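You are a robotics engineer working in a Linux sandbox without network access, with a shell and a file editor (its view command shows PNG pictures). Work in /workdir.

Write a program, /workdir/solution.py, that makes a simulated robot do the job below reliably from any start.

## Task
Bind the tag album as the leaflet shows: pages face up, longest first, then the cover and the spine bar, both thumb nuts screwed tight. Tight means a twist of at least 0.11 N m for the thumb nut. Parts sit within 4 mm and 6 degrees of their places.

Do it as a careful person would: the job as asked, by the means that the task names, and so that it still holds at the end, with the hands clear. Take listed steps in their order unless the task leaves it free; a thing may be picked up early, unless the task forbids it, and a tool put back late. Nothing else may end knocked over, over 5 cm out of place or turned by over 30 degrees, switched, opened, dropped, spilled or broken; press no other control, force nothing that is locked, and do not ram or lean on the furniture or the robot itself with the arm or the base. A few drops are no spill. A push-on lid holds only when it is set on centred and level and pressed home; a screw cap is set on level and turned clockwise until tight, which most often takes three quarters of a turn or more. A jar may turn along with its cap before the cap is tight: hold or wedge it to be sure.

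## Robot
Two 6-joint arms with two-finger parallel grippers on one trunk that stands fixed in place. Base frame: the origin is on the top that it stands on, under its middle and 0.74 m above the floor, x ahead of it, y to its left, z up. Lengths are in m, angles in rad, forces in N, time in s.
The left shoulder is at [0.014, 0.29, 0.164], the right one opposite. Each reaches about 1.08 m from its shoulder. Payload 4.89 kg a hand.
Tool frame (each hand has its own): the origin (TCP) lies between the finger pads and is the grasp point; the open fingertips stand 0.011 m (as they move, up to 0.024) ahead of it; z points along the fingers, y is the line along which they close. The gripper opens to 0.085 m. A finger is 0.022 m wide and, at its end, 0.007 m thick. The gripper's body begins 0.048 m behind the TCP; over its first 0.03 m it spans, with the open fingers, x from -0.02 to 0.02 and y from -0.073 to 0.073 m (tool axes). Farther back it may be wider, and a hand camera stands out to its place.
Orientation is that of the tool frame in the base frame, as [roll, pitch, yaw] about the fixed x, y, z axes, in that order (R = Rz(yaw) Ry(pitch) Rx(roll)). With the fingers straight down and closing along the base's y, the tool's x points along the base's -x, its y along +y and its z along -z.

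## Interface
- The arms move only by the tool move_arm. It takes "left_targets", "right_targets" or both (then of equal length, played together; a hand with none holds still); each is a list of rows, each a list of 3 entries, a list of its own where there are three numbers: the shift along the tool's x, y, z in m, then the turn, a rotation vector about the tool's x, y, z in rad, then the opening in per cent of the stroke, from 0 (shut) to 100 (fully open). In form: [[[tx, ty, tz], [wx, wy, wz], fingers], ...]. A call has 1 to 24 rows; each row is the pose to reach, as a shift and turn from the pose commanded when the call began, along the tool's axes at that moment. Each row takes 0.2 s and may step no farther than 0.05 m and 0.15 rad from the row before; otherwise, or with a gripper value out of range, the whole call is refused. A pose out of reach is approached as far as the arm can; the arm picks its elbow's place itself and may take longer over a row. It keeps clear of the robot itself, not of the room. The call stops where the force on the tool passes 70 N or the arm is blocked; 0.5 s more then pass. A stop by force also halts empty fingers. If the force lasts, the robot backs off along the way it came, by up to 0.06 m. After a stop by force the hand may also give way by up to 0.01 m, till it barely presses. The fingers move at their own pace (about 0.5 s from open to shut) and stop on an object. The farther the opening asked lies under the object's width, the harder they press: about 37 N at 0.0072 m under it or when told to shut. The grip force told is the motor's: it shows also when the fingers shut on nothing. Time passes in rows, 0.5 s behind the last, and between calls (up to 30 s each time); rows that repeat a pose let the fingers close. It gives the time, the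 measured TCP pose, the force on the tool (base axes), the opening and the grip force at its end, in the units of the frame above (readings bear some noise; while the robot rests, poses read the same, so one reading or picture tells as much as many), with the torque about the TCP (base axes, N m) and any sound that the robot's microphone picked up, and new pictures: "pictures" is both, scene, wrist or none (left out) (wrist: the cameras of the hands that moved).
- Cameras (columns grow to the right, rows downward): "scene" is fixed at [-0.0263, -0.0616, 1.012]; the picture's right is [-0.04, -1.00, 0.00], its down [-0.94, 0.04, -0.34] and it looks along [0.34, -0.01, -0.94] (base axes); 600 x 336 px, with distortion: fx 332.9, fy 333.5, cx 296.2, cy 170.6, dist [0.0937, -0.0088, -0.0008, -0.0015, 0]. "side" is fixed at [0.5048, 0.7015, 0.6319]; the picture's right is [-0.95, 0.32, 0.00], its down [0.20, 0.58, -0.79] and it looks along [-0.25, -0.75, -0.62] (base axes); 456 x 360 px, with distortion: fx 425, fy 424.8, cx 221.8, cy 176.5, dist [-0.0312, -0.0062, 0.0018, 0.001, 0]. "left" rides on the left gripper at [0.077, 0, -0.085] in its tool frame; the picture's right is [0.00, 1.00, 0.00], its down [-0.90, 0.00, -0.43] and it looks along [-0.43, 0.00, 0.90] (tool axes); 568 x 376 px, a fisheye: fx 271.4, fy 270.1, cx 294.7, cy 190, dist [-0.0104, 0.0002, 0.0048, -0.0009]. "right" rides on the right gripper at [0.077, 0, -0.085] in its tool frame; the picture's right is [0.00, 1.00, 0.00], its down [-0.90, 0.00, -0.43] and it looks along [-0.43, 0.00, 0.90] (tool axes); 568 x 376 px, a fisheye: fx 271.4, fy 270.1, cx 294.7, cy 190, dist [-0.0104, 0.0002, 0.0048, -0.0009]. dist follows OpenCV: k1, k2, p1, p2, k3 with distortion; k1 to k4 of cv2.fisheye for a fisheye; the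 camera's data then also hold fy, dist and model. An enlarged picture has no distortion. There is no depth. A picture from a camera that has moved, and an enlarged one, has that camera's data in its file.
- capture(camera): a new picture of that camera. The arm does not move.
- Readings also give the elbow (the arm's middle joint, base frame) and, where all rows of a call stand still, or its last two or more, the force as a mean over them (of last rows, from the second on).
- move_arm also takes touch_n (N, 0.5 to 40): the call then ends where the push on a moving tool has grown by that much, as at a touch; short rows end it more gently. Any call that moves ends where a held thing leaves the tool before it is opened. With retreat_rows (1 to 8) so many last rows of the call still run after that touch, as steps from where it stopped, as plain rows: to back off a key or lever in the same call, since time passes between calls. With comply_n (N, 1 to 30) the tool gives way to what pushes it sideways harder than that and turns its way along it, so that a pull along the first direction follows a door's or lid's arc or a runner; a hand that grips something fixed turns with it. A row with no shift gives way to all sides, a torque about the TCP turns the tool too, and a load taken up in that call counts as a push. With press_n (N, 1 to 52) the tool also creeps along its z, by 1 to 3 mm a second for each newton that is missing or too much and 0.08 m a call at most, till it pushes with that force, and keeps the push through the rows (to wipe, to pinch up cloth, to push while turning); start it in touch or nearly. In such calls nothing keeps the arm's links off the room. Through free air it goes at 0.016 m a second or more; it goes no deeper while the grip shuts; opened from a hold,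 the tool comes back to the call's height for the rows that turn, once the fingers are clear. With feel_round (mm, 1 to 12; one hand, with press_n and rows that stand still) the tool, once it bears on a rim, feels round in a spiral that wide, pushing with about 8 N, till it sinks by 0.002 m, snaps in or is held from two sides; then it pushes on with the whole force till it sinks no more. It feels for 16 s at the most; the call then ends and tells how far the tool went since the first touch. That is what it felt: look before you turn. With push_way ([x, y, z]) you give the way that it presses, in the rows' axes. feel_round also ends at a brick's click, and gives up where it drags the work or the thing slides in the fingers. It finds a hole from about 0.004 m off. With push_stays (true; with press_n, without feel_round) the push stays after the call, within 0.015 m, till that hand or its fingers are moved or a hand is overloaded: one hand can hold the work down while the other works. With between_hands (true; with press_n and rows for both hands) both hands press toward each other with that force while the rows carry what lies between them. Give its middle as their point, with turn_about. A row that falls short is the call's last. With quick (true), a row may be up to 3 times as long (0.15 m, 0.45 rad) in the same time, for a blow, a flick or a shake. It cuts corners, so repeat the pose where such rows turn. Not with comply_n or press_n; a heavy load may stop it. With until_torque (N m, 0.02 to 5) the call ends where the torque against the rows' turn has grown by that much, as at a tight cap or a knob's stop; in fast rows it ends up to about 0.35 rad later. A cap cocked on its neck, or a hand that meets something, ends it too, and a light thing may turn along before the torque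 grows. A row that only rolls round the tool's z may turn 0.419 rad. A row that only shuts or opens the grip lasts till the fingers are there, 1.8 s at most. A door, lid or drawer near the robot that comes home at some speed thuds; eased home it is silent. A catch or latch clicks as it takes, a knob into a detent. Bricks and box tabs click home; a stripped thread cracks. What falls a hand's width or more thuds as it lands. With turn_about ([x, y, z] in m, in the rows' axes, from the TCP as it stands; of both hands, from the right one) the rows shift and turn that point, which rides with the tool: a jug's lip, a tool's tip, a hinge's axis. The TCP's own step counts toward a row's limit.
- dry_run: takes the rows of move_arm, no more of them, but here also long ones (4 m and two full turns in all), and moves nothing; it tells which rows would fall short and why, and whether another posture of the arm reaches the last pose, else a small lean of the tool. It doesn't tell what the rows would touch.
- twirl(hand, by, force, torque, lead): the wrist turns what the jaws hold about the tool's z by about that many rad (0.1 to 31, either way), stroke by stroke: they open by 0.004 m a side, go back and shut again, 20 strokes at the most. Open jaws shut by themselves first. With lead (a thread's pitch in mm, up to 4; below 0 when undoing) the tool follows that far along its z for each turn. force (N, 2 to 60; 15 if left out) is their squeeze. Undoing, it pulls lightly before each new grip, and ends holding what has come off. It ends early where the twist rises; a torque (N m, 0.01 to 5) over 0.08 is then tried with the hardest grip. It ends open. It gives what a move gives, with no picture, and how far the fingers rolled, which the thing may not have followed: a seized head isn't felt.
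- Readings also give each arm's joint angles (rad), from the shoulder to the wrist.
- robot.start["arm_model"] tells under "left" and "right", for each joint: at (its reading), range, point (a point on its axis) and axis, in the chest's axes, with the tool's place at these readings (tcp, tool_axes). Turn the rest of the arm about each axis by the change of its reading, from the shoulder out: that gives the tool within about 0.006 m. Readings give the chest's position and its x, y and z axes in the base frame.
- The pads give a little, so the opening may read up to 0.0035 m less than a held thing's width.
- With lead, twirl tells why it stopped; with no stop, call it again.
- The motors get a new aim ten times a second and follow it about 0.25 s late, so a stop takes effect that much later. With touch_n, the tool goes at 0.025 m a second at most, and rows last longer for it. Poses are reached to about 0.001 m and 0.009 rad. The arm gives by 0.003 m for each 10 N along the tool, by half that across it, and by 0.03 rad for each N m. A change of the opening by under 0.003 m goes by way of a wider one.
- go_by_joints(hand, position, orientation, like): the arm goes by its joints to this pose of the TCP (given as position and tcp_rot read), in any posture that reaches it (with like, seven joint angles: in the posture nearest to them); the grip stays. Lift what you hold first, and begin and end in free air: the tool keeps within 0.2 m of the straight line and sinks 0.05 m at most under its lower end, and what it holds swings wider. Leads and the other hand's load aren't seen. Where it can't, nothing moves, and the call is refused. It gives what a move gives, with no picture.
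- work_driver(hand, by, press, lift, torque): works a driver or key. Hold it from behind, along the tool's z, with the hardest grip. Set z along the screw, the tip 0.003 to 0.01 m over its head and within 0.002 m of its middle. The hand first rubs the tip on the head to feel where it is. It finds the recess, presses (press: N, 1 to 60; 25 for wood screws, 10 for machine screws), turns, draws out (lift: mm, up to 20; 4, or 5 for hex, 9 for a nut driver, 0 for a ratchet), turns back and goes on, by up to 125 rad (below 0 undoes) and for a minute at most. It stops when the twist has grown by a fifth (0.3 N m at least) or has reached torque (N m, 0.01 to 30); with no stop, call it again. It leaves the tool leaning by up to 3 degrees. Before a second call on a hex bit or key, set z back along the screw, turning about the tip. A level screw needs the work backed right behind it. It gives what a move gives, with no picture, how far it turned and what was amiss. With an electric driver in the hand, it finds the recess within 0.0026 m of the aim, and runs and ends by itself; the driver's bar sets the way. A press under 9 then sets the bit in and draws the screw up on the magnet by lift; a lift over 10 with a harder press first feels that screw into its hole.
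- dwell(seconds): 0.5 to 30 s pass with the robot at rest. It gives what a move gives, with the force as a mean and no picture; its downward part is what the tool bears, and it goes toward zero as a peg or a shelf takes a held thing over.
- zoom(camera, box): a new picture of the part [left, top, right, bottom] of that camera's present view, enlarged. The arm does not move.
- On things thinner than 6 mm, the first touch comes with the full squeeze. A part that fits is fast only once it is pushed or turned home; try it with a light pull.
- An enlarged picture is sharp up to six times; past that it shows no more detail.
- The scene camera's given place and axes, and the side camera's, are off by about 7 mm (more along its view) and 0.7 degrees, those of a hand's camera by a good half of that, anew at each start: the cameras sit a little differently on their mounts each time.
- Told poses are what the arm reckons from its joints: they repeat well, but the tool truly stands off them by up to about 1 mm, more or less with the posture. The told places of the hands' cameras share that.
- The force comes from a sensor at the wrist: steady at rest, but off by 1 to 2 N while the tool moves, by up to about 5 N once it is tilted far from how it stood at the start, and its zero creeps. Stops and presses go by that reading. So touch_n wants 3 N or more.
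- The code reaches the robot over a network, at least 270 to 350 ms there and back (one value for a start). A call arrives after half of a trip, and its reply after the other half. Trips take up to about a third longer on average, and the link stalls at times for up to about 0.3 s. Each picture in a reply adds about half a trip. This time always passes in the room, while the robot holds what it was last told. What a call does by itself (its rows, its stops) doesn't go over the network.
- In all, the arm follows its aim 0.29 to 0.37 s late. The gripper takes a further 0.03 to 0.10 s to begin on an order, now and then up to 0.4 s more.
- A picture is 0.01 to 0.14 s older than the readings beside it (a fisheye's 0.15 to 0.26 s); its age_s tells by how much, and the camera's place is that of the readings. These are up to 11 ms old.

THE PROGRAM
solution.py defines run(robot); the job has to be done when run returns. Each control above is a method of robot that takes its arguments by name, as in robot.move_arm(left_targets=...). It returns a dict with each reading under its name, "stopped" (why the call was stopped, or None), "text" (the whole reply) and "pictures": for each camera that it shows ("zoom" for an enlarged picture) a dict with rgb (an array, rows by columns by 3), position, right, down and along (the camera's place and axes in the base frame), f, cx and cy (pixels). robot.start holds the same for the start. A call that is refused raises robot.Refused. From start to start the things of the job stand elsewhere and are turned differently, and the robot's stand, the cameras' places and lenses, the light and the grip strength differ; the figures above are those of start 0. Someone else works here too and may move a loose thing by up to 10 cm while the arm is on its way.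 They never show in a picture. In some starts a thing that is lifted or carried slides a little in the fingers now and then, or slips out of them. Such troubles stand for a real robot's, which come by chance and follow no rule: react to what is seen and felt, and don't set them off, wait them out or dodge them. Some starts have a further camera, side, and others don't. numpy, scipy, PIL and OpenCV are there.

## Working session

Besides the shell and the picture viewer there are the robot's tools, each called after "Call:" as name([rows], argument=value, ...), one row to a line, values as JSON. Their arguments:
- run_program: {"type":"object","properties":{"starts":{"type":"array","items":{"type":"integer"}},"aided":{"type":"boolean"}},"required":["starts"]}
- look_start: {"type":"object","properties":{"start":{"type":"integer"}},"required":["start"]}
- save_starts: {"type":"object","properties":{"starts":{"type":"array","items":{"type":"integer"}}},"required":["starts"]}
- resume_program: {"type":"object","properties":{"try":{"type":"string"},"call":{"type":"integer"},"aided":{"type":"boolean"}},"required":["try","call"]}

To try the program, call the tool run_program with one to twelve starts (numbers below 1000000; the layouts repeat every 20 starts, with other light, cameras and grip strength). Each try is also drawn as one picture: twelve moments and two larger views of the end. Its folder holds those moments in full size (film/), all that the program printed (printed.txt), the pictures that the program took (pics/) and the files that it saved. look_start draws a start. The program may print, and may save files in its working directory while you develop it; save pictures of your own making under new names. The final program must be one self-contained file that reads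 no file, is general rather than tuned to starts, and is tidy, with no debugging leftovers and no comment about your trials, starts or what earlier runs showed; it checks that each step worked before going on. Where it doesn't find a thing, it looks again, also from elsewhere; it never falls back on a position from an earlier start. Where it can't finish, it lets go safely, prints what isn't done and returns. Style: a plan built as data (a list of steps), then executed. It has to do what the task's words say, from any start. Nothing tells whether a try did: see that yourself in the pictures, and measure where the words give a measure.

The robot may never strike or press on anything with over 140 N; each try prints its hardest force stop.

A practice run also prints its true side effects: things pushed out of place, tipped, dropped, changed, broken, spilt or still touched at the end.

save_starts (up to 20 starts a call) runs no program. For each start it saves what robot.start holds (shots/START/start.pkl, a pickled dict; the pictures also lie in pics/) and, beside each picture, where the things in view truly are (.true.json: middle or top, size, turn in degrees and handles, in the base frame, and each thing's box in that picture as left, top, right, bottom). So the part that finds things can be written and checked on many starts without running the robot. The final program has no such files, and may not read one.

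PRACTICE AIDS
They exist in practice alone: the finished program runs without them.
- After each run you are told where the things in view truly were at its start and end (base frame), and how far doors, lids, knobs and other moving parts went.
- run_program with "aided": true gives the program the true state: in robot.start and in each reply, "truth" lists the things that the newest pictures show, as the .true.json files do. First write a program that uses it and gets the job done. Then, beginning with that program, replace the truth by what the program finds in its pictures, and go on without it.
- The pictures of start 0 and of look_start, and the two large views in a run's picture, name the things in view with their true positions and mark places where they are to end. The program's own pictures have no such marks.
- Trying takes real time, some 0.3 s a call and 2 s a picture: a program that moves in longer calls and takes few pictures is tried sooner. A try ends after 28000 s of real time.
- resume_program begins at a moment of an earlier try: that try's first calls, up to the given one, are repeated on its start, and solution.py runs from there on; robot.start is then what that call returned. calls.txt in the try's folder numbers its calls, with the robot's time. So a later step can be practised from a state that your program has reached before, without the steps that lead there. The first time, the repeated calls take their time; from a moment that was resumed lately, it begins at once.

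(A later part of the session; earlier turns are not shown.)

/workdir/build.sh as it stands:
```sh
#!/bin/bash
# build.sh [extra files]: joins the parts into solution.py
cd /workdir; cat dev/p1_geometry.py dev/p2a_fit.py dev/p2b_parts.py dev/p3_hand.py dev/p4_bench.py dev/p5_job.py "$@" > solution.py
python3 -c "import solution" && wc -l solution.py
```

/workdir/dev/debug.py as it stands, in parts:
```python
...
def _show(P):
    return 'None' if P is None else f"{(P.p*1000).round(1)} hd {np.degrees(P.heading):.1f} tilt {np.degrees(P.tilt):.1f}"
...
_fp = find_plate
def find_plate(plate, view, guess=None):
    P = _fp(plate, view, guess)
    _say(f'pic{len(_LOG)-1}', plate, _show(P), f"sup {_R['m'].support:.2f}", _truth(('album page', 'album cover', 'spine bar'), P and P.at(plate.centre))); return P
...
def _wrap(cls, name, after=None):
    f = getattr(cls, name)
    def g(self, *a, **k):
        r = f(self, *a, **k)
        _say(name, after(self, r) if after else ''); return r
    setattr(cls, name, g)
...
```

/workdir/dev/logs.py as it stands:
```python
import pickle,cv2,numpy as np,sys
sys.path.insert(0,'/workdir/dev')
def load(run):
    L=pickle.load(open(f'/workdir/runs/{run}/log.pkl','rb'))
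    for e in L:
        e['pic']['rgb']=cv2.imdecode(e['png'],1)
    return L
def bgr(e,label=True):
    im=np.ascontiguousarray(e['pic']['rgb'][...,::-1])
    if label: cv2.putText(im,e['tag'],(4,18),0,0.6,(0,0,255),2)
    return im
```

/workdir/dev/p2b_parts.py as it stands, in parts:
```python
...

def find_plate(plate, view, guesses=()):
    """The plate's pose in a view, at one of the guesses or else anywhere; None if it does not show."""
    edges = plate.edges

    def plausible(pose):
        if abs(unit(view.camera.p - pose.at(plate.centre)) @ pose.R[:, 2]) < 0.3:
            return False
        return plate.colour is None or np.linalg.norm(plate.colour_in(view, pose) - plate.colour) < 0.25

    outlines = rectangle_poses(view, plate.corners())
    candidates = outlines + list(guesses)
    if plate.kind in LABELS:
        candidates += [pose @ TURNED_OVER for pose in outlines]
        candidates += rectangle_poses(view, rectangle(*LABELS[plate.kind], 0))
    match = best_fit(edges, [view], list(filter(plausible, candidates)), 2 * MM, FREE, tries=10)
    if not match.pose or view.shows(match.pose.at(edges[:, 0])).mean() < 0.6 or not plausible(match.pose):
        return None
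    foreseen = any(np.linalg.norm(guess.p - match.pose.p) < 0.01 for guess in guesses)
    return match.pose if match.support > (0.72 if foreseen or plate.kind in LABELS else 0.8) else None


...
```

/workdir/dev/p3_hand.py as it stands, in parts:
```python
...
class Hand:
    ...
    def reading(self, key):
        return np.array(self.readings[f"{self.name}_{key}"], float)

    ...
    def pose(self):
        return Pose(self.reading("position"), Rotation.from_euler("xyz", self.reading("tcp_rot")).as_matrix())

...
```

```bash
cd /workdir && cat dev/p5_job.py; cat dev/debug.py; cat dev/lab.py
```

```text
# ---------------------------------------------------------------- the job

PAGES = 6
HOVER = 0.004               # a part waits this far over the posts
SEATED = 0.0025             # and is home when it lies no farther over its seat
TIP_OVERHANG = 0.0065       # how far the fingertips reach below a plate
NUT_GRIP = 0.0205           # from the TCP to the middle of a nut in the fingers
NUT_OPENING = 2 * NUT_RADIUS + PLAY
PITCH = 0.001
TIGHT, SNUG = 0.12, 0.16    # the least twist that is accepted, and the one that is aimed at
NUDGES = MM * np.array([[0, 0, 0], [-0.7, 0, 0], [0.8, 0, 0], [0, 0.9, 0], [0, -0.9, 0], [-1.6, 0, 0], [1.6, 0, 0]])


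class Job(Bench):
    """The steps of the plan. Each begins by looking at how things are, so that it can be tried again."""

    # getting ready

    def make_room(self):
        for hand in (self.other, self.hand):
            hand.move(Pose(np.array([min(hand.aim.p[0], 0.56), hand.aim.p[1], 0.38]), hand.aim.R))
        self.other.park()
        self.hand.stand_by()

    def calibrate(self, name):
        """Finds how a hand's camera truly sits, by looking at one label from all round."""
        if self.hand.name != name:
            self.change_hands()
        hand = self.hand
        plates = next(filter(None, (labelled_plates(view) for view in self.search(MID_BENCH))), None)
        if not plates:
            raise Trouble("no label is to be found")
        plates.sort(key=lambda plate: 10 * hand.strain(plate.pose.p) + np.linalg.norm(plate.pose.p - MID_BENCH))
        plate = plates[self.doubts % len(plates)]
        label, edges = rectangle(*LABELS[plate.kind], 0.45 * MM), plate.edges[plate.edges[:, 0, 0] < -0.012]
        middle = plate.pose.at(label.mean(axis=0))
        plane = hand.plane(Pose(middle, fingers_down(0)))
        views, poses = [], []
        for roll, height, lean in ((0.9, 0.13, 0), (0.9, 0.075, 0), (0.9, 0.08, 0.4), (2.5, 0.075, 0),
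                                   (4.1, 0.075, 0), (4.1, 0.08, 0.4)):
            station = Pose(middle + height * UP, fingers_down(plane + roll, lean))
            if self.choose([(0, [station])], STROKE):
                hand.travel(station)
                view = hand.look(plate.pose.at(label), 0.03)
                guesses = [pose for pose in rectangle_poses(view, label) if pose.R[:, 0] @ plate.pose.R[:, 0] > 0.9]
                match = best_fit(edges, [view], guesses, 2 * MM, FREE)
                if match.support > 0.7:
                    views.append(view)
                    poses.append(match.pose)
        error, misfit = camera_error(views, poses, label) if len(views) >= 5 else (None, np.inf)
        if misfit > 0.5 * MM:
            self.doubts += 1
            raise Trouble("the views of the label do not agree")
        hand.camera_error = error

    def survey(self):
        """Finds all the parts and sorts the pages by their length."""
        views, seen = [], []
        bar = Plate("bar", 0.0197, lip=0.00985)
        for stations in SWEEPS:
            for view in self.sweep(stations):
                views.append(view)
                seen += labelled_plates(view)
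                bar.pose = bar.pose or find_plate(bar, view)
            plates = []
            for group in clusters(seen, lambda plate: plate.colour, 0.2):
                plates.append(group[-1])
                plates[-1].length = float(np.median([plate.length for plate in group]))
            pages = sorted((plate for plate in plates if plate.kind == "page"), key=lambda page: -page.length)
            covers = [plate for plate in plates if plate.kind == "cover"]
            self.back = find_back(views)
            if len(pages) == PAGES and len(covers) == 1 and bar.pose and self.back:
                break
        else:
            raise Trouble("not all parts are to be found")
        self.plates = pages + covers + [bar]
        for plate in self.plates:
            plate.home = level(plate.pose.p, plate.pose.heading)
        self.far_limit = max(plate.pose.at(plate.corners())[:, 0].max() for plate in self.plates) + 0.04
        spots = [spot for view in views for spot in self.loose_spots(view)]
        self.note_nuts([spot for spot in spots if not any(plate.covers(spot) for plate in self.plates)])

    def measure_back(self):
        view = self.view_of(self.back.at(BACK_CORNERS), 0.015, self.back.heading)
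        close = self.hand.look([self.back.at(POST_HEIGHT * UP)], 0.035)
        match = fit(BACK_EDGES, [view, close], self.back, 2 * MM, FLAT)
        if match.support < 0.5:
            self.doubts += 1
            self.back = find_back(list(self.sweep(SWEEPS[0]))) or self.back
            raise Trouble("the back is not where it seemed to be")
        self.back = level(match.pose.p, match.pose.heading)
        self.hand.back_height = self.back.p[2]
        self.view_album()

    # pages, cover and bar

    def height_on_posts(self, plate):
        """How far over its seat a plate hangs face up on both posts; None if it does not."""
        holes = (self.back.inverse() @ plate.pose).at([[0, y, 0] for y in POSTS])
        gaps = np.abs(holes[:, 0]), np.abs(np.sort(holes[:, 1]) - POSTS)
        right_way = plate.kind == "bar" or plate.pose.R[:, 0] @ self.back.R[:, 0] > 0.8
        below_tips = holes[:, 2].max() - THICKNESS < POST_HEIGHT - MM
        if np.max(gaps) < 2 * MM and plate.pose.tilt < 0.5 and right_way and below_tips:
            return float(holes[:, 2].max() - (self.stacked + 1) * THICKNESS)
        return None

    @staticmethod
    def section(plate, shift=0.0):
        x = plate.centre[0] + shift
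        return plate.pose.at([[x, y, z] for y in (-WIDTH / 2, WIDTH / 2) for z in (0, -THICKNESS)])

    def plate_grasps(self, plate):
        """Ways to take a plate across its width, as (cost, poses)."""
        pitch = np.arcsin(plate.pose.R[2, 0])
        shifts = (0,) if plate.kind == "bar" else (0, 0.015, -0.015, 0.03, -0.03)
        options = []
        for end, share, shift in product((1, -1), (1, 0) if abs(pitch) > 0.1 else (1,), shifts):
            lean = np.clip(share * end * pitch, LEAST_LEAN, MOST_LEAN)
            axes = fingers_down(heading_of(end * plate.pose.R[:, 0]), lean)
            section = self.section(plate, shift) @ axes
            middle = (section.min(axis=0) + section.max(axis=0)) / 2
            middle[2] = section[:, 2].max() + TIP_OVERHANG - tip_depth(np.ptp(section[:, 1]))
            grasp = Pose(axes @ middle, axes)
            backward = end < 0 and plate.kind != "bar"
            cost = 10 * abs(shift) + (1 - share) * abs(pitch) + backward + self.roll_cost(grasp)
            options.append((cost, [grasp.backed_off(0.04), grasp]))
        return options

    def pick_plate(self, plate):
        poses = self.choose(self.plate_grasps(plate), WIDTH + PLAY, but=plate, skip=self.fumbles)
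        if not poses:
            raise self.out_of_reach(plate.pose.at(plate.centre), plate)
        width = float(np.ptp(self.section(plate) @ poses[-1].R[:, 1]))
        self.hand.opening = width + PLAY
        self.hand.travel(poses[0])
        self.grip(plate, poses[-1], width)
        if plate.kind == "bar" and self.held.R[0, 0] < 0:
            self.held = self.held @ TURNED_ROUND

    def route_to_posts(self, plate):
        """A plate that lies past either end of the album is lined up with it before it passes over it."""
        x = (self.back.inverse() @ plate.pose).p[0]
        past_an_end = x - plate.length > 0.02 or x + BACK_LENGTH < -0.02
        places = [[x, 0, 0], [0, 0, 0]] if past_an_end else [[0, 0, 0]]
        return [self.back @ level(place, 0) @ self.held.inverse() for place in places]

    def measure_in_hand(self, plate):
        guess = self.hand.pose @ self.held
        view = self.hand.look(guess.at(plate.corners()), 0.010)
        pose = find_plate(plate, view, [guess.shifted(-z * UP) for z in (0, 0.004)])
        if not pose:
            raise Trouble(f"{plate} does not show in the fingers")
        if plate.kind == "bar":       # its rounded rim misleads, and its holes are what counts
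            pose = fit(BAR_HOLES, [view], Pose(pose.p, guess.R), MM, SHIFTED).pose or pose
        self.held = self.hand.pose.inverse() @ pose

    def thread_plate(self, plate):
        """Lowers the plate's holes over the posts and lets it go."""
        hand = self.hand
        for nudge in NUDGES:
            self.measure_in_hand(plate)
            over = self.back @ level(nudge + (POST_HEIGHT + THICKNESS + HOVER) * UP, 0) @ self.held.inverse()
            if over.tilt < np.pi - 0.3:
                raise Trouble(f"{plate} sits askew in the fingers")
            hand.move(over, step=0.005, rest=1)
            drop = POST_HEIGHT + HOVER - self.stacked * THICKNESS - 0.002
            hand.line(over.shifted(-drop * UP), step=0.004, touch_n=5)
            if over.p[2] - hand.pose.p[2] > HOVER + 0.004:
                self.let_go()
                hand.rise()
                return
            hand.move(over, rest=1)
        raise Trouble(f"{plate} does not go over the posts")

    def bring(self, plate):
        """Takes a plate to the posts, or first to its ribs if it does not lie well in the fingers."""
        self.pick_plate(plate)
        if plate.pose.tilt > np.pi / 2:
            self.turn_over()
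        elif self.held.tilt < np.pi - 0.2:
            self.put_plate_back()
        else:
            self.carry(*self.route_to_posts(plate))
            self.thread_plate(plate)

    def turn_over(self):
        raise Trouble("face down")

    def press_home(self, plate):
        """Presses on a plate with the shut fingers between the posts; tells whether it is down on its seat."""
        hand = self.hand
        hand.opening = 0.002
        tips = self.seat(self.stacked).at([max(plate.centre[0], -0.012), 0, 0])
        press = Pose(tips + tip_depth(0) * UP, fingers_down(self.back.heading))
        hand.travel(press.at_height(TRANSIT))
        hand.line(press.shifted(-MM * UP), step=0.004, touch_n=8)
        gap = hand.pose.p[2] - press.p[2]
        hand.rise()
        return gap < SEATED

    def stack(self, index):
        plate, pressed = self.plates[index], False
        for _ in range(7):
            self.locate_plate(plate)
            height = self.height_on_posts(plate)
            if height is None:
                self.bring(plate)
                pressed = False
            elif pressed or (height < SEATED and plate.kind != "bar"):
                self.stacked = index + 1
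                return
            else:
                pressed = self.press_home(plate)
        raise Trouble(f"{plate} does not come to lie on its seat")

    # nuts

    def nut_on(self, post):
        """The pose of a nut that sits on this post, as seen from where the hand is, or None."""
        view = self.hand.look([self.back.at([0, post, POST_HEIGHT + 0.002])], 0.02)
        guesses = [self.back @ level([0, post, z], 0) for z in np.arange(0.039, 0.046, 0.002)]
        pose = fit_nut([view], guesses, 1.5 * MM)
        return pose if pose and pose.tilt < 0.2 and np.linalg.norm((pose.p - guesses[0].p)[:2]) < 0.003 else None

    def check_post(self, post):
        """The pose of the nut on a post, or None; a nut that should be there is looked for from several sides."""
        for _ in range(3 if post in self.capped else 1):
            self.view_album()
            nut = self.nut_on(post)
            if nut:
                self.capped.add(post)
                return nut
            self.doubts += post in self.capped
        self.capped.discard(post)
        return None

    def nut_grasps(self, nut):
        """Ways to take a nut across its sides, the cheaper the more upright it can then be set down."""
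        upright = nut.pose.tilt < 0.1
        axis = UP if upright else nut.pose.R[:, 2]
        ground = nut.pose.at(nut.bulk)[:, 2].min()
        options = []
        for heading in (self.back.heading if upright else heading_of(axis)) + np.arange(24) * np.pi / 12:
            matching = np.clip(-np.arctan2(axis @ way(heading), axis[2]), LEAST_LEAN, MOST_LEAN)
            leans = {round(lean, 2) for lean in (matching, LEAST_LEAN, 0, 0.35, MOST_LEAN)}
            for lean, shift in product(leans, (0, 0.005, -0.005) if upright else (0,)):
                axes = fingers_down(heading, lean)
                if abs(axes[:, 1] @ axis) > 0.15:
                    continue
                grasp = Pose(nut.pose.p, axes) @ level([shift, 0, -NUT_GRIP], 0)
                lowest = grasp.at([[x, 0, tip_depth(2 * NUT_RADIUS)] for x in (-0.011, 0.011)])[:, 2].min()
                grasp = grasp.shifted(max(ground + 0.0015 - lowest, 0) * UP)
                askew = np.arctan2(axes[:, 0] @ axis, -axes[:, 2] @ axis)
                left_over = abs(askew - np.clip(askew, LEAST_LEAN, MOST_LEAN))
                cost = 3 * left_over + (abs(askew) > 0.1) + 0.5 * abs(lean) + 60 * abs(shift) + self.roll_cost(grasp)
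                options.append((cost, [grasp.backed_off(0.04), grasp]))
        return options

    def pick_nut(self, goal):
        """Finds a nut, checks its pose from the hand's way in as well, and grips it."""
        views = [self.locate_nut(goal)]
        hand, nut = self.hand, self.nuts[0]
        for _ in range(3):
            poses = self.choose(self.nut_grasps(nut), NUT_OPENING, but=nut, skip=2 * self.fumbles)
            if not poses:
                raise self.out_of_reach(nut.pose.p, "the nut")
            hand.opening = 0.04
            hand.travel(poses[0])
            views = [views[-1], hand.look([nut.pose.p], 0.018)]
            before, pose = nut.pose, fit_nut(views, [nut.pose], 2 * MM)
            if pose and pose.R[:, 2] @ before.R[:, 2] > 0.99:
                nut.pose = pose
                hand.set_fingers(NUT_OPENING)
                self.grip(nut, poses[-1].shifted(pose.p - before.p), 2 * NUT_RADIUS)
                return
            pose = pose or find_nut(views[-1], before.p)
            if not pose:
                self.doubts += 1
                raise Trouble("the nut is no longer where it was")
            nut.pose = pose
        raise Trouble("the views of the nut do not agree")

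    def thread_nut(self, post):
        """Measures the nut in the fingers, lowers it until the post's tip is in its hole and lets it go."""
        hand, tip = self.hand, self.back.at([0, post, POST_HEIGHT])
        mouth, axes = np.array([0, 0, -NUT_HEIGHT / 2]), fingers_down(self.back.heading)
        over = Pose(tip + HOVER * UP - axes @ self.held.at(mouth), axes)
        if not self.choose([(0, [over])], NUT_OPENING, but=self.load):
            raise self.out_of_reach(tip, "the post")
        self.carry(over)
        for nudge in NUDGES:
            guess = hand.pose @ self.held
            view = hand.look([guess.p], 0.016)
            pose = fit_nut([view], [guess.shifted(z * MM * UP) for z in (0, -3, -6)], 2 * MM) or find_nut(view, guess.p)
            if not pose:
                raise Trouble("the nut does not show in the fingers")
            self.held = hand.pose.inverse() @ pose
            if pose.tilt > 0.25:
                raise Trouble("the nut sits askew in the fingers")
            axes = swing(pose.R[:, 2], UP) @ hand.pose.R if pose.tilt > 0.05 else hand.aim.R
            over = Pose(tip + self.back.R @ nudge + HOVER * UP - axes @ self.held.at(mouth), axes)
            hand.move(over, step=0.005, rest=1)
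            touched = hand.line(over.shifted(-(HOVER + 0.007) * UP), step=0.002, touch_n=4)
            if touched and over.p[2] - hand.pose.p[2] > HOVER + 0.002:
                self.let_go()
                hand.rise(TRANSIT + 0.005)
                return
            hand.move(over, rest=1)
        raise Trouble("the nut does not go onto its post")

    def set_nut_on(self, post):
        """Sets a loose nut on a post, unless one is there."""
        for _ in range(6):
            if self.check_post(post):
                return
            self.pick_nut(self.back.at([0, post, 0]))
            if self.held.tilt < np.pi - 0.15:
                self.stand_nut_up()
            else:
                self.thread_nut(post)
                self.capped.add(post)
                if self.check_post(post):
                    self.nuts.pop(0)
                    return
        raise Trouble("the nut does not come to sit on its post")

    def fasten(self, post):
        """Puts a nut on a post, spins it down on the bar and turns it tight."""
        self.set_nut_on(post)
        self.use_hand_at(self.back.at([0, post, 0]))
        hand, seat = self.hand, self.seat(self.stacked - 1).p[2] + NUT_HEIGHT / 2
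        for _ in range(8):
            nut = self.nut_on(post) or self.check_post(post)
            if not nut:
                raise Trouble("the nut is not on its post")
            hand.opening = NUT_OPENING
            grasp = Pose(nut.p + NUT_GRIP * UP, fingers_down(self.back.heading))
            if hand.pose.p[2] > grasp.p[2] + 0.01:
                hand.travel(grasp.at_height(TRANSIT + 0.005))
                hand.arrived(grasp, hand.line(grasp, step=0.004, touch_n=5))
            else:
                hand.play(hand.arc(hand.aim, grasp, 0.005))
            if nut.p[2] < seat + 1.5 * MM and hand.wrench(SNUG) > TIGHT:
                hand.rise(TRANSIT + 0.005)
                return
            hand.twirl(min(2 * np.pi * max(nut.p[2] - seat, 0) / PITCH + 8, 22), SNUG - 0.01, PITCH)
        raise Trouble("the nut does not get tight")

    # the end, and after trouble

    def withdraw(self):
        self.hand.stand_by()

    def free_hand(self):
        """Puts down what the hand holds, notes where a lost part fell, and goes up."""
        hand = self.hand
        try:
            if hand.holding and isinstance(self.load, Nut):
                self.stand_nut_up()
            elif hand.holding:
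                self.put_plate_back()
        except Trouble as trouble:
            print(f"the part could not be put back: {trouble}")
            if hand.holding:
                hand.line(hand.aim.at_height(0.015), step=0.004, touch_n=3)
        if self.load:
            lost = self.load
            self.let_go()
            lost.pose = lost.pose.at_height(min(lost.pose.p[2], 0.02))
        elif hand.pose.p[2] < TRANSIT - 2 * MM:
            hand.set_fingers(min(hand.width + PLAY, STROKE))
            hand.line(hand.aim.backed_off(0.03))
        if hand.pose.p[2] < TRANSIT - 2 * MM:
            hand.line(hand.aim.at_height(TRANSIT))

    def recover(self):
        self.free_hand()
        if self.hand.back_height:
            self.locate_album()


ATTEMPTS = 10
PLAN = [
    ("make room for one hand to work", Job.make_room, ()),
    ("calibrate the right hand's camera", Job.calibrate, ("right",)),
    ("find the parts", Job.survey, ()),
    ("measure the back with the right hand", Job.measure_back, ()),
    ("calibrate the left hand's camera", Job.calibrate, ("left",)),
    ("measure the back with the left hand", Job.measure_back, ()),
    *[(f"put page {index + 1} on the posts", Job.stack, (index,)) for index in range(PAGES)],
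    ("put the cover on", Job.stack, (PAGES,)),
    ("put the spine bar on", Job.stack, (PAGES + 1,)),
    ("screw the first nut tight", Job.fasten, (POSTS[0],)),
    ("screw the second nut tight", Job.fasten, (POSTS[1],)),
    ("check the first nut again", Job.fasten, (POSTS[0],)),
    ("take the hand away", Job.withdraw, ()),
]


def carry_out(job, title, step, arguments):
    """Tries one step until it works; tells whether it did."""
    job.doubts = job.fumbles = 0
    for attempt in range(ATTEMPTS):
        try:
            if attempt:
                job.recover()
            step(job, *arguments)
            print(f"done: {title}")
            return True
        except Trouble as trouble:
            print(f"trouble ({title}): {trouble}")
    return False


def run(robot):
    job = Job(robot)
    for number, (title, step, arguments) in enumerate(PLAN):
        if not carry_out(job, title, step, arguments):
            print("NOT DONE: " + "; ".join(title for title, _, _ in PLAN[number:]))
            if carry_out(job, "let go", Job.free_hand, ()):
                carry_out(job, *PLAN[-1])
            return


# ======== development only ========
import pickle, traceback, time as _time
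np.set_printoptions(precision=4, suppress=True, linewidth=200)
_LOG = []; _R = {}
def _show(P):
    return 'None' if P is None else f"{(P.p*1000).round(1)} hd {np.degrees(P.heading):.1f} tilt {np.degrees(P.tilt):.1f}"
def _say(*a): print(f"   [{_R.get('L',{}).get('clock',0):.0f}s #{_R.get('n',0)}]", *a)
_call = Hand.call
def _c(self, control, **kw):
    _R['L'] = self.readings; _R['n'] = _R.get('n', 0) + 1
    r = _call(self, control, **kw)
    if r.get('stopped'): _say('STOP', control, r['stopped'][:110], self.pose.p, 'w', self.width)
    for l in r['text'].split('\n'):
        if 'sound' in l or 'heard' in l or 'thud' in l: _say('SOUND', l[:150])
    return r
Hand.call = _c
_look = Hand.look
def _l(self, points, margin):
    v = _look(self, points, margin)
    import inspect
    tag = '/'.join(f.function for f in inspect.stack()[1:4][::-1])
    _LOG.append(dict(tag=f"{len(_LOG)} {tag}", pic={k: x for k, x in v.data.items() if k != 'rgb'}, png=cv2.imencode('.png', v.rgb)[1], tool=(v.tool.p, v.tool.R),
                     truth=self.readings.get('truth'), width=self.width, err=(self.camera_error.p, self.camera_error.R)))
    return v
Hand.look = _l
def _truth(name, near):
    T = [t for t in (_R['L'].get('truth') or []) if t['name'] in name]
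    if not T or near is None: return ''
    t = min(T, key=lambda t: np.linalg.norm(np.array(t['centre']) - near))
    return f"err {((near - t['centre'])*1000).round(1)} true yaw {t['yaw']} tilt {t['tilt']}"
_bf = best_fit
def best_fit(*a, **k):
    _R['m'] = _bf(*a, **k); return _R['m']
_fp = find_plate
def find_plate(plate, view, guess=None):
    P = _fp(plate, view, guess)
    _say(f'pic{len(_LOG)-1}', plate, _show(P), f"sup {_R['m'].support:.2f}", _truth(('album page', 'album cover', 'spine bar'), P and P.at(plate.centre))); return P
_fn = fit_nut
def fit_nut(views, guesses, reach):
    P = _fn(views, guesses, reach)
    _say(f'pic{len(_LOG)-1} nut', _show(P), f"sup {_R['m'].support:.2f}", _truth(('thumb nut',), P and P.p)); return P
_ce = camera_error
def camera_error(*a):
    e, m = _ce(*a); _say('calib', len(a[0]), (e.p*1000).round(2), np.degrees(rotvec(e.R)).round(2), f'misfit {m*1000:.2f}'); return e, m
def _wrap(cls, name, after=None):
    f = getattr(cls, name)
    def g(self, *a, **k):
        r = f(self, *a, **k)
        _say(name, after(self, r) if after else ''); return r
    setattr(cls, name, g)
_wrap(Bench, 'view_album', lambda s, r: f"back {_show(s.back)} sup {_R['m'].support:.2f}")
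_wrap(Bench, 'grip', lambda s, r: f"tcp {_show(s.hand.pose)} w {s.hand.width} F {s.hand.reading('gripper_force')} held {_show(s.held)}")
_wrap(Bench, 'let_go', lambda s, r: f"tcp {_show(s.hand.pose)} held {_show(s.held)}")
_wrap(Bench, 'carry', lambda s, r: f"tcp {_show(s.hand.pose)}")
_wrap(Job, 'measure_back', lambda s, r: str([(str(p), p.colour is not None and p.colour.round(2).tolist()) for p in s.plates]) + f' far {s.far_limit:.3f}')
_wrap(Hand, 'twist', lambda s, r: f'{r:.3f} w {s.width} F {s.reading("gripper_force")}')
_wrap(Hand, 'twirl', lambda s, r: f"{r} rolled {s.readings.get('fingers rolled')} strokes {s.readings.get('strokes')} tcp {_show(s.pose)}")
_ch = Bench.choose
def _choose(self, options, *a, **k):
    n = [0]; f = Hand.reaches
    def g(h, *p): n[0] += 1; return f(h, *p)
    Hand.reaches = g
    try: r = _ch(self, options, *a, **k)
    finally: Hand.reaches = f
    _R['n'] += n[0]
    if n[0] != 1 or not r: _say('choose: tried', n[0], r and _show(r[-1]))
    return r
Bench.choose = _choose
_run = run
def run(robot):
    try: _run(robot)
    except Exception: print(traceback.format_exc())
    finally: pickle.dump(_LOG, open('log.pkl', 'wb'))
import sys,glob; sys.path.insert(0,'/workdir/dev')
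from logs import *; from mont import mont
for f in sorted(glob.glob('/workdir/dev/p[12]*.py')): exec(compile(open(f).read(),f,'exec'))
np.set_printoptions(precision=4,suppress=True,linewidth=170)
def view(e,err=None):
    return View(e['pic'],err or ORIGIN,Pose(*e['tool']),e['width'])
def draw(v,edges,pose,im=None,col=(0,255,0),k=2):
    if im is None: im=cv2.resize(np.ascontiguousarray(v.rgb[...,::-1]),None,fx=k,fy=k,interpolation=cv2.INTER_CUBIC)
    r=match_edges(edges,pose,v,0.3*MM)
    if r is None: return im
    for p,w in zip(v.project(pose.at(r[0])),r[3]):
        cv2.circle(im,tuple(int(x) for x in np.round(((p+0.5)*k-0.5)*16)),20,col if w>0.4 else (0,0,255),-1,cv2.LINE_AA,4)
    return im
def things(e,name,size=None): return [t for t in e['truth'] if t['name']==name and (size is None or t['size'][0]==size)]
def show(P): return f"{(P.p*1000).round(2)} hd {np.degrees(P.heading):.2f} n {np.degrees(P.R[:2,2]).round(2)}"
```

```bash
cd /workdir && python3 - <<'E'
s=open('dev/debug.py').read()
s=s.replace('''def find_plate(plate, view, guess=None):
    P = _fp(plate, view, guess)''','''def find_plate(plate, view, guesses=()):
    P = _fp(plate, view, guesses)''')
s=s.replace('''_wrap(Hand, 'twist', lambda s, r: f'{r:.3f} w {s.width} F {s.reading("gripper_force")}')''',
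'''_wrap(Hand, 'wrench', lambda s, r: f'{r:.3f} readings {_R.get("tq", [])[-10:]}')
_wrap(Bench, 'change_hands', lambda s, r: s.hand.name)
_wrap(Bench, 'note_nuts', lambda s, r: str([(n.pose.p*1000).round().tolist() for n in s.nuts]))
_wrap(Bench, 'stand_nut_up')
_wrap(Bench, 'put_plate_back')
_wrap(Job, 'press_home', lambda s, r: r)
_wrap(Job, 'check_post', lambda s, r: _show(r))''')
s=s.replace('''    if r.get('stopped'): _say''','''    if f'{self.name}_torque' in r and control in ('move_arm', 'dwell'): _R.setdefault('tq', []).append((r[f'{self.name}_torque'][2], r[f'{self.name}_gripper_force']))
    if r.get('stopped'): _say''')
s=s.replace('''dict(tag=f"{len(_LOG)} {tag}", ''','''dict(tag=f"{len(_LOG)} {tag}", hand=self.name, ''')
open('dev/debug.py','w').write(s)
E
cat dev/logs.py; cat dev/mont.py; ls runs; ls /tmp/*.pkl; ./build.sh dev/debug.py; cat truth.txt | head -60
```

```text
import pickle,cv2,numpy as np,sys
sys.path.insert(0,'/workdir/dev')
def load(run):
    L=pickle.load(open(f'/workdir/runs/{run}/log.pkl','rb'))
    for e in L:
        e['pic']['rgb']=cv2.imdecode(e['png'],1)
    return L
def bgr(e,label=True):
    im=np.ascontiguousarray(e['pic']['rgb'][...,::-1])
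    if label: cv2.putText(im,e['tag'],(4,18),0,0.6,(0,0,255),2)
    return im
import sys,cv2,numpy as np,os
def mont(files,out,cols=3,w=600):
    ims=[]
    for f in files:
        im=cv2.imread(f) if isinstance(f,str) else f
        h=int(im.shape[0]*w/im.shape[1]); im=cv2.resize(im,(w,h),interpolation=cv2.INTER_CUBIC if w>im.shape[1] else cv2.INTER_AREA)
        if isinstance(f,str): cv2.putText(im,os.path.basename(f)[:-4],(4,16),0,0.55,(0,0,255),2)
        ims.append(im)
    rows=[]
    for i in range(0,len(ims),cols):
        r=ims[i:i+cols]; H=max(x.shape[0] for x in r)
        r=[np.pad(x,((0,H-x.shape[0]),(0,0),(0,0))) for x in r]+[np.zeros((H,w,3),np.uint8)]*(cols-len(r))
        rows.append(np.hstack(r))
    cv2.imwrite(out,np.vstack(rows))
if __name__=='__main__':
    mont(sys.argv[4:],sys.argv[1],int(sys.argv[2]),int(sys.argv[3]))
002_start6
003_start0
004_start0
005_start0
006_start0
007_start0
008_start0
009_start0
010_start0
011_start10
011_start6
012_start1
012_start10
012_start6
013_start1
014_start1
015_start1
/tmp/012_start1.pkl
/tmp/012_start10.pkl
/tmp/012_start6.pkl
/tmp/bars.pkl
/tmp/errs.pkl
1631 solution.py
===== 0 ['scene', 'right', 'left', 'side'] [0.6433, 0.0719, 0.256] [0.5054, -0.4134, 0.3175] [3.141, 0.0, -3.141] [-3.14, 0.0, -3.14] [0.0001, 0.0001, 0.164] [-0.0263 -0.0616  1.012 ] (336, 600, 3) (376, 568, 3)
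   album back [0.275, 0.045, 0.031] [0.17, 0.056, 0.046] -90.0 0 [0.008, 0.054] 
   album cover [0.39, 0.045, 0.019] [0.1, 0.056, 0.004] -90.0 0 [0.017, 0.021] 
   album page [0.205, -0.17, 0.019] [0.16, 0.056, 0.004] -90.0 0 [0.017, 0.021] 
   album page [0.305, 0.26, 0.019] [0.15, 0.056, 0.004] -90.0 0 [0.017, 0.021] 
   album page [0.405, -0.17, 0.019] [0.14, 0.056, 0.004] -90.0 0 [0.017, 0.021] 
   album page [0.205, 0.26, 0.019] [0.13, 0.056, 0.004] -90.0 0 [0.017, 0.021] 
   album page [0.305, -0.17, 0.019] [0.12, 0.056, 0.004] -90.0 0 [0.017, 0.021] 
   album page [0.405, 0.26, 0.019] [0.11, 0.056, 0.004] -90.0 0 [0.017, 0.021] 
   green paper pad [0.585, -0.3, 0.008] [0.105, 0.148, 0.016] -89.0 0 [0.0, 0.016] 
   orange paper pad [0.585, -0.47, 0.013] [0.105, 0.148, 0.025] -89.0 0 [0.0, 0.025] 
   spine bar [0.195, 0.095, 0.019] [0.02, 0.056, 0.004] 0.0 0 [0.017, 0.021] 
   tag album board [0.305, 0.045, 0.009] [0.8, 0.32, 0.017] -90.0 0 [0.0, 0.017] 
   tag album leaflet [0.57, 0.045, 0.133] [0.42, 0.193, 0.265] -90.0 0 [0.0, 0.265] 
   thumb nut [0.057, 0.08, 0.007] [0.018, 0.018, 0.014] 95.0 0 [0.0, 0.014] 
   thumb nut [0.221, -0.05, 0.015] [0.018, 0.018, 0.014] 7.0 0 [0.008, 0.022] 
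   white paper pad [0.585, 0.39, 0.015] [0.105, 0.148, 0.03] -91.0 0 [0.0, 0.03] 
===== 1 ['scene', 'right', 'left', 'side'] [0.6186, 0.2182, 0.2621] [0.4789, -0.2917, 0.2609] [3.141, 0.002, -3.141] [3.14, 0.002, -3.14] [-0.0001, -0.0, 0.1641] [0.3167 0.2044 0.9965] (336, 600, 3) (376, 568, 3)
   album back [0.325, 0.095, 0.031] [0.17, 0.056, 0.046] -90.0 0 [0.008, 0.054] 
   album cover [0.44, 0.095, 0.019] [0.1, 0.056, 0.004] -90.0 0 [0.017, 0.021] 
   album page [0.255, -0.12, 0.019] [0.16, 0.056, 0.004] -90.0 0 [0.017, 0.021] 
   album page [0.355, 0.31, 0.019] [0.15, 0.056, 0.004] -90.0 0 [0.017, 0.021] 
   album page [0.455, -0.12, 0.019] [0.14, 0.056, 0.004] -90.0 0 [0.017, 0.021] 
   album page [0.255, 0.31, 0.019] [0.13, 0.056, 0.004] -90.0 0 [0.017, 0.021] 
   album page [0.355, -0.12, 0.019] [0.12, 0.056, 0.004] -90.0 0 [0.017, 0.021] 
   album page [0.455, 0.31, 0.019] [0.11, 0.056, 0.004] -90.0 0 [0.017, 0.021] 
   green paper pad [0.635, -0.25, 0.008] [0.105, 0.148, 0.016] -90.0 0 [0.0, 0.016] 
   orange paper pad [0.635, -0.42, 0.013] [0.105, 0.148, 0.025] -89.0 0 [0.0, 0.025] 
   spine bar [0.245, 0.145, 0.019] [0.02, 0.056, 0.004] 0.0 0 [0.017, 0.021] 
   tag album board [0.355, 0.095, 0.009] [0.8, 0.32, 0.017] -90.0 0 [0.0, 0.017] 
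   tag album leaflet [0.62, 0.095, 0.133] [0.42, 0.193, 0.265] -90.0 0 [0.0, 0.265] 
   thumb nut [0.134, -0.035, 0.007] [0.018, 0.018, 0.014] 129.0 0 [0.0, 0.014] 
   thumb nut [0.161, -0.108, 0.007] [0.018, 0.018, 0.014] -83.0 0 [0.0, 0.014] 
   white paper pad [0.635, 0.44, 0.015] [0.105, 0.148, 0.03] -91.0 0 [0.0, 0.03] 
===== 2 ['scene', 'right', 'left', 'side'] [0.6432, 0.0745, 0.2489] [0.4725, -0.3588, 0.2624] [-3.142, 0.0, -3.141] [-3.142, 0.0, -3.141] [-0.0, 0.0001, 0.1641] [ 0.3511 -0.1426  1.0087] (336, 600, 3) (376, 568, 3)
   album back [0.325, 0.045, 0.031] [0.17, 0.056, 0.046] -90.0 0 [0.008, 0.054] 
   album cover [0.44, 0.045, 0.019] [0.1, 0.056, 0.004] -90.0 0 [0.017, 0.021] 
   album page [0.255, -0.17, 0.019] [0.16, 0.056, 0.004] -90.0 0 [0.017, 0.021] 
   album page [0.355, 0.26, 0.019] [0.15, 0.056, 0.004] -90.0 0 [0.017, 0.021] 
   album page [0.455, -0.17, 0.019] [0.14, 0.056, 0.004] -90.0 0 [0.017, 0.021] 
   album page [0.255, 0.26, 0.019] [0.13, 0.056, 0.004] -90.0 0 [0.017, 0.021] 
   album page [0.355, -0.17, 0.019] [0.12, 0.056, 0.004] -90.0 0 [0.017, 0.021] 
   album page [0.455, 0.26, 0.019] [0.11, 0.056, 0.004] -90.0 0 [0.017, 0.021] 
   green paper pad [0.635, -0.3, 0.008] [0.105, 0.148, 0.016] -89.0 0 [0.0, 0.016] 
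   orange paper pad [0.635, -0.47, 0.013] [0.105, 0.148, 0.025] -89.0 0 [0.0, 0.025] 
   spine bar [0.245, 0.095, 0.019] [0.02, 0.056, 0.004] 0.0 0 [0.017, 0.021] 
   tag album board [0.355, 0.045, 0.009] [0.8, 0.32, 0.017] -90.0 0 [0.0, 0.017] 
   tag album leaflet [0.62, 0.045, 0.133] [0.42, 0.193, 0.265] -90.0 0 [0.0, 0.265] 
   thumb nut [0.263, -0.052, 0.015] [0.018, 0.018, 0.014] 60.0 0 [0.008, 0.022] 
   thumb nut [0.23, 0.148, 0.015] [0.018, 0.018, 0.014] 175.0 0 [0.008, 0.022] 
   white paper pad [0.635, 0.39, 0.015] [0.105, 0.148, 0.03] -91.0 0 [0.0, 0.03] 
===== 3 ['scene', 'right', 'left', 'side'] [0.5101, 0.2337, 0.2878] [0.6054, -0.3483, 0.2848] [-3.142, 0.0, -3.141] [-3.142, 0.0, 3.141] [0.0, 0.0001, 0.164] [-0.035  -0.111   1.0366] (336, 600, 3) (376, 568, 3)
   album back [0.325, 0.095, 0.031] [0.17, 0.056, 0.046] -90.0 0 [0.008, 0.054] 
   album cover [0.44, 0.095, 0.019] [0.1, 0.056, 0.004] -90.0 0 [0.017, 0.021] 
   album page [0.255, -0.12, 0.019] [0.16, 0.056, 0.004] -90.0 0 [0.017, 0.021] 
   album page [0.355, 0.31, 0.019] [0.15, 0.056, 0.004] -90.0 0 [0.017, 0.021] 
   album page [0.455, -0.12, 0.019] [0.14, 0.056, 0.004] -90.0 0 [0.017, 0.021] 
   album page [0.255, 0.31, 0.019] [0.13, 0.056, 0.004] -90.0 0 [0.017, 0.021] 
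   album page [0.355, -0.12, 0.019] [0.12, 0.056, 0.004] -90.0 0 [0.017, 0.021] 
   album page [0.455, 0.31, 0.019] [0.11, 0.056, 0.004] -90.0 0 [0.017, 0.021] 
```

```bash
cd /workdir && (python3 -m pyflakes solution.py || python3 -m pylint -E solution.py) 2>&1 | head; grep -A0 -E "=====|thumb nut" truth.txt | cut -c1-100; head -c 3000 runs/012_start1/calls.txt
```

```text
python3.13: No module named pyflakes
python3.13: No module named pylint
===== 0 ['scene', 'right', 'left', 'side'] [0.6433, 0.0719, 0.256] [0.5054, -0.4134, 0.3175] [3.141,
--
   thumb nut [0.057, 0.08, 0.007] [0.018, 0.018, 0.014] 95.0 0 [0.0, 0.014] 
   thumb nut [0.221, -0.05, 0.015] [0.018, 0.018, 0.014] 7.0 0 [0.008, 0.022] 
--
===== 1 ['scene', 'right', 'left', 'side'] [0.6186, 0.2182, 0.2621] [0.4789, -0.2917, 0.2609] [3.141
--
   thumb nut [0.134, -0.035, 0.007] [0.018, 0.018, 0.014] 129.0 0 [0.0, 0.014] 
   thumb nut [0.161, -0.108, 0.007] [0.018, 0.018, 0.014] -83.0 0 [0.0, 0.014] 
--
===== 2 ['scene', 'right', 'left', 'side'] [0.6432, 0.0745, 0.2489] [0.4725, -0.3588, 0.2624] [-3.14
--
   thumb nut [0.263, -0.052, 0.015] [0.018, 0.018, 0.014] 60.0 0 [0.008, 0.022] 
   thumb nut [0.23, 0.148, 0.015] [0.018, 0.018, 0.014] 175.0 0 [0.008, 0.022] 
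--
===== 3 ['scene', 'right', 'left', 'side'] [0.5101, 0.2337, 0.2878] [0.6054, -0.3483, 0.2848] [-3.14
--
   thumb nut [0.382, 0.074, 0.015] [0.018, 0.018, 0.014] -52.0 0 [0.008, 0.022] 
   thumb nut [0.166, 0.039, 0.007] [0.018, 0.018, 0.014] 175.0 0 [0.0, 0.014] 
--
===== 4 ['scene', 'right', 'left', 'side'] [0.5241, 0.2004, 0.3325] [0.572, -0.2746, 0.3048] [3.142,
--
   thumb nut [0.146, 0.087, 0.007] [0.018, 0.018, 0.014] -102.0 0 [0.0, 0.014] 
   thumb nut [0.213, 0.053, 0.015] [0.018, 0.018, 0.014] 6.0 0 [0.008, 0.022] 
--
===== 5 ['scene', 'right', 'left', 'side'] [0.5882, 0.2126, 0.3158] [0.4663, -0.3118, 0.2934] [-3.14
--
   thumb nut [0.171, -0.082, 0.007] [0.018, 0.018, 0.014] 146.0 0 [0.0, 0.014] 
   thumb nut [0.388, 0.004, 0.015] [0.018, 0.018, 0.014] 62.0 0 [0.008, 0.022] 
--
===== 6 ['scene', 'right', 'left', 'side'] [0.5032, 0.2487, 0.3047] [0.5264, -0.193, 0.2711] [-3.142
--
   thumb nut [0.156, 0.169, 0.007] [0.018, 0.018, 0.014] -85.0 0 [0.0, 0.014] 
   thumb nut [0.185, -0.011, 0.01] [0.018, 0.018, 0.014] -40.0 33 [-0.002, 0.023] 
--
===== 7 ['scene', 'right', 'left', 'side'] [0.5265, 0.1932, 0.3504] [0.5692, -0.3119, 0.3433] [3.142
--
   thumb nut [0.165, -0.098, 0.007] [0.018, 0.018, 0.014] -172.0 0 [0.0, 0.014] 
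   thumb nut [0.368, -0.018, 0.015] [0.018, 0.018, 0.014] 1.0 0 [0.008, 0.022] 
--
===== 8 ['scene', 'right', 'left', 'side'] [0.5194, 0.2111, 0.2443] [0.5523, -0.28, 0.3487] [-3.141,
--
   thumb nut [0.124, 0.032, 0.007] [0.018, 0.018, 0.014] -7.0 0 [0.0, 0.014] 
   thumb nut [0.226, 0.091, 0.015] [0.018, 0.018, 0.014] -8.0 0 [0.008, 0.022] 
--
===== 9 ['scene', 'right', 'left', 'side'] [0.5854, 0.1532, 0.2932] [0.459, -0.323, 0.2886] [3.142, 
--
   thumb nut [0.248, 0.166, 0.015] [0.018, 0.018, 0.014] -37.0 0 [0.008, 0.022] 
   thumb nut [0.089, 0.009, 0.007] [0.018, 0.018, 0.014] -154.0 0 [0.0, 0.014] 
--
===== 10 ['scene', 'right', 'left', 'side'] [0.5204, 0.2108, 0.3324] [0.5715, -0.1989, 0.2591] [3.14
--
   thumb nut [0.444, 0.225, 0.015] [0.018, 0.018, 0.014] -48.0 0 [0.008, 0.022] 
   thumb nut [0.182, 0.174, 0.009] [0.018, 0.018, 0.014] -95.0 90 [-0.002, 0.02] 
--
===== 11 ['scene', 'right', 'left', 'side'] [0.6562, 0.2853, 0.2774] [0.5514, -0.2615, 0.26] [3.141,
--
   thumb nut [0.201, 0.014, 0.015] [0.018, 0.018, 0.014] 135.0 0 [0.008, 0.022] 
   thumb nut [0.478, -0.012, 0.015] [0.018, 0.018, 0.014] 85.0 0 [0.008, 0.022] 
--
===== 12 ['scene', 'right', 'left', 'side'] [0.591, 0.1944, 0.2811] [0.4776, -0.2951, 0.2937] [-3.14
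--
   thumb nut [0.186, -0.164, 0.007] [0.018, 0.018, 0.014] -58.0 0 [0.0, 0.014] 
   thumb nut [0.157, 0.118, 0.007] [0.018, 0.018, 0.014] -158.0 0 [0.0, 0.014] 
--
===== 13 ['scene', 'right', 'left', 'side'] [0.5422, 0.1434, 0.3029] [0.6513, -0.3129, 0.3217] [3.14
--
   thumb nut [0.211, 0.041, 0.015] [0.018, 0.018, 0.014] -14.0 0 [0.008, 0.022] 
   thumb nut [0.152, 0.031, 0.007] [0.018, 0.018, 0.014] 46.0 0 [0.0, 0.014] 
--
===== 14 ['scene', 'right', 'left', 'side'] [0.592, 0.233, 0.3314] [0.65, -0.2599, 0.2533] [-3.141, 
--
   thumb nut [0.208, 0.131, 0.015] [0.018, 0.018, 0.014] -175.0 0 [0.008, 0.022] 
   thumb nut [0.223, -0.014, 0.015] [0.018, 0.018, 0.014] -153.0 0 [0.008, 0.022] 
--
===== 15 ['scene', 'right', 'left', 'side'] [0.5647, 0.2869, 0.2738] [0.6278, -0.3415, 0.2665] [3.14
--
   thumb nut [0.131, 0.177, 0.009] [0.018, 0.018, 0.014] -130.0 90 [-0.002, 0.02] 
   thumb nut [0.095, 0.105, 0.007] [0.018, 0.018, 0.014] 31.0 0 [0.0, 0.014] 
--
===== 16 ['scene', 'right', 'left', 'side'] [0.6372, 0.1927, 0.2608] [0.4533, -0.3305, 0.2519] [-3.1
--
   thumb nut [0.377, -0.215, 0.015] [0.018, 0.018, 0.014] 97.0 0 [0.008, 0.022] 
   thumb nut [0.199, 0.327, 0.015] [0.018, 0.018, 0.014] 152.0 0 [0.008, 0.022] 
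--
===== 17 ['scene', 'right', 'left', 'side'] [0.5582, 0.0572, 0.3021] [0.6013, -0.4538, 0.3221] [3.14
--
   thumb nut [0.096, -0.005, 0.007] [0.018, 0.018, 0.014] -20.0 0 [0.0, 0.014] 
   thumb nut [0.087, 0.062, 0.007] [0.018, 0.018, 0.014] -108.0 0 [0.0, 0.014] 
--
===== 18 ['scene', 'right', 'left', 'side'] [0.5443, 0.1362, 0.3004] [0.6075, -0.2613, 0.2969] [3.14
--
   thumb nut [0.266, 0.046, 0.015] [0.018, 0.018, 0.014] 86.0 0 [0.008, 0.022] 
   thumb nut [0.248, 0.199, 0.015] [0.018, 0.018, 0.014] -5.0 0 [0.008, 0.022] 
--
===== 19 ['scene', 'right', 'left', 'side'] [0.5474, 0.1239, 0.3363] [0.5004, -0.2533, 0.2986] [-3.1
--
   thumb nut [0.349, -0.025, 0.015] [0.018, 0.018, 0.014] 127.0 0 [0.008, 0.022] 
   thumb nut [0.207, -0.009, 0.015] [0.018, 0.018, 0.014] 91.0 0 [0.008, 0.022] 
1 1.8 s move_arm
2 3.6 s move_arm
3 6.0 s move_arm
4 8.5 s move_arm
5 10.7 s move_arm
6 11.0 s dry_run
7 14.5 s move_arm
8 14.9 s capture
9 15.4 s zoom
10 18.4 s move_arm
11 18.7 s zoom
12 20.7 s move_arm
13 21.0 s zoom
14 23.2 s move_arm
15 23.5 s zoom
16 28.0 s move_arm
17 28.6 s zoom
18 32.6 s move_arm
19 32.9 s zoom
20 35.1 s move_arm
21 35.4 s zoom
22 36.2 s dry_run
23 41.9 s move_arm
24 43.3 s move_arm
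25 43.6 s zoom
26 44.7 s dry_run
27 46.9 s move_arm
28 47.3 s zoom
29 48.8 s dry_run
30 51.0 s move_arm
31 51.3 s zoom
32 53.0 s dry_run
33 55.1 s move_arm
34 55.4 s zoom
35 57.0 s dry_run
36 59.5 s move_arm
37 59.9 s zoom
38 60.4 s zoom
39 61.9 s move_arm
40 62.3 s zoom
41 62.9 s dry_run
42 65.4 s move_arm
43 65.7 s zoom
44 66.7 s dry_run
45 68.0 s move_arm
46 69.4 s move_arm
47 71.4 s move_arm
48 73.2 s move_arm
49 74.6 s move_arm
50 78.3 s move_arm
51 78.7 s zoom
52 80.8 s move_arm
53 84.2 s move_arm
54 85.9 s move_arm
55 87.5 s move_arm
56 88.8 s move_arm
57 89.2 s zoom
58 90.0 s dry_run
59 92.4 s move_arm
60 92.7 s zoom
61 93.6 s dry_run
62 95.0 s move_arm
63 96.3 s move_arm
64 98.2 s move_arm
65 100.0 s move_arm
66 101.3 s move_arm
67 104.7 s move_arm
68 105.0 s zoom
69 107.0 s move_arm
70 110.3 s move_arm
71 112.0 s move_arm
72 113.4 s move_arm
73 114.7 s move_arm
74 115.0 s zoom
75 115.9 s dry_run
76 118.7 s move_arm
77 119.0 s zoom
78 119.8 s dry_run
79 121.2 s move_arm
80 122.5 s move_arm
81 124.4 s move_arm
82 126.2 s move_arm
83 127.6 s move_arm
84 131.9 s move_arm
85 132.2 s zoom
86 134.2 s move_arm
87 137.0 s move_arm
88 138.7 s move_arm
89 140.1 s move_arm
90 141.4 s move_arm
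91 141.8 s zoom
92 142.6 s dry_run
93 145.0 s move_arm
94 145.3 s zoom
95 146.1 s dry_run
96 147.4 s move_arm
97 148.8 s move_arm
98 150.8 s move_arm
99 152.5 s move_arm
100 153.8 s move_arm
101 157.2 s move_arm
102 157.5 s zoom
103 159.7 s move_arm
104 161.7 s move_arm
105 163.4 s move_arm
106 164.8 s move_arm
107 166.1 s move_arm
108 166.5 s zoom
109 167.3 s dry_run
110 169.9 s move_arm
111 170.2 s zoom
112 171.1 s dry_run
113 172.4 s move_arm
114 173.7 s move_arm
115 175.9 s move_arm
116 177.7 s move_arm
117 179.1 s move_arm
118 182.8 s move_arm
119 183.2 s zoom
120 185.1 s move_arm
121 187.5 s move_arm
122 189.3 s move_arm
123 190.6 s move_arm
124 191.9 s move_arm
125 192.3 s zoom
126 193.2 s dry_run
127 195.6 s move_arm
128 195.9 s zoom
129 196.9 s dry_run
130 198.3 s move_arm
131 199.6 s move_arm
132 201.6 s move_arm
133 203.4 s move_arm
134 204.7 s move_arm
135 208.7 s move_arm
136 209.0 s zoom
137 211.1 s move_arm
138 213.4 s move_arm
139 215.2 s move_arm
140 216.5 s move_arm
141 217.8 s move_arm
142 218.2 s zoom
143 219.2 s dry_run
144 221.0 s move_arm
145 221.3 s zoom
146 222.3 s dry_run
147 223.6 s move_arm
148 225.0 s move_arm
149 226.9 s move_arm
150 228.7 s move_arm
151 230.0 s move_arm
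152 232.2 s move_arm
153 232.5 s zoom
154 234.7 s move_arm
155 236.8 s move_arm
156 238.5 s move_arm
157 239.8 s move_arm
158 241.2 s move_arm
159 241.6 s zoo
```

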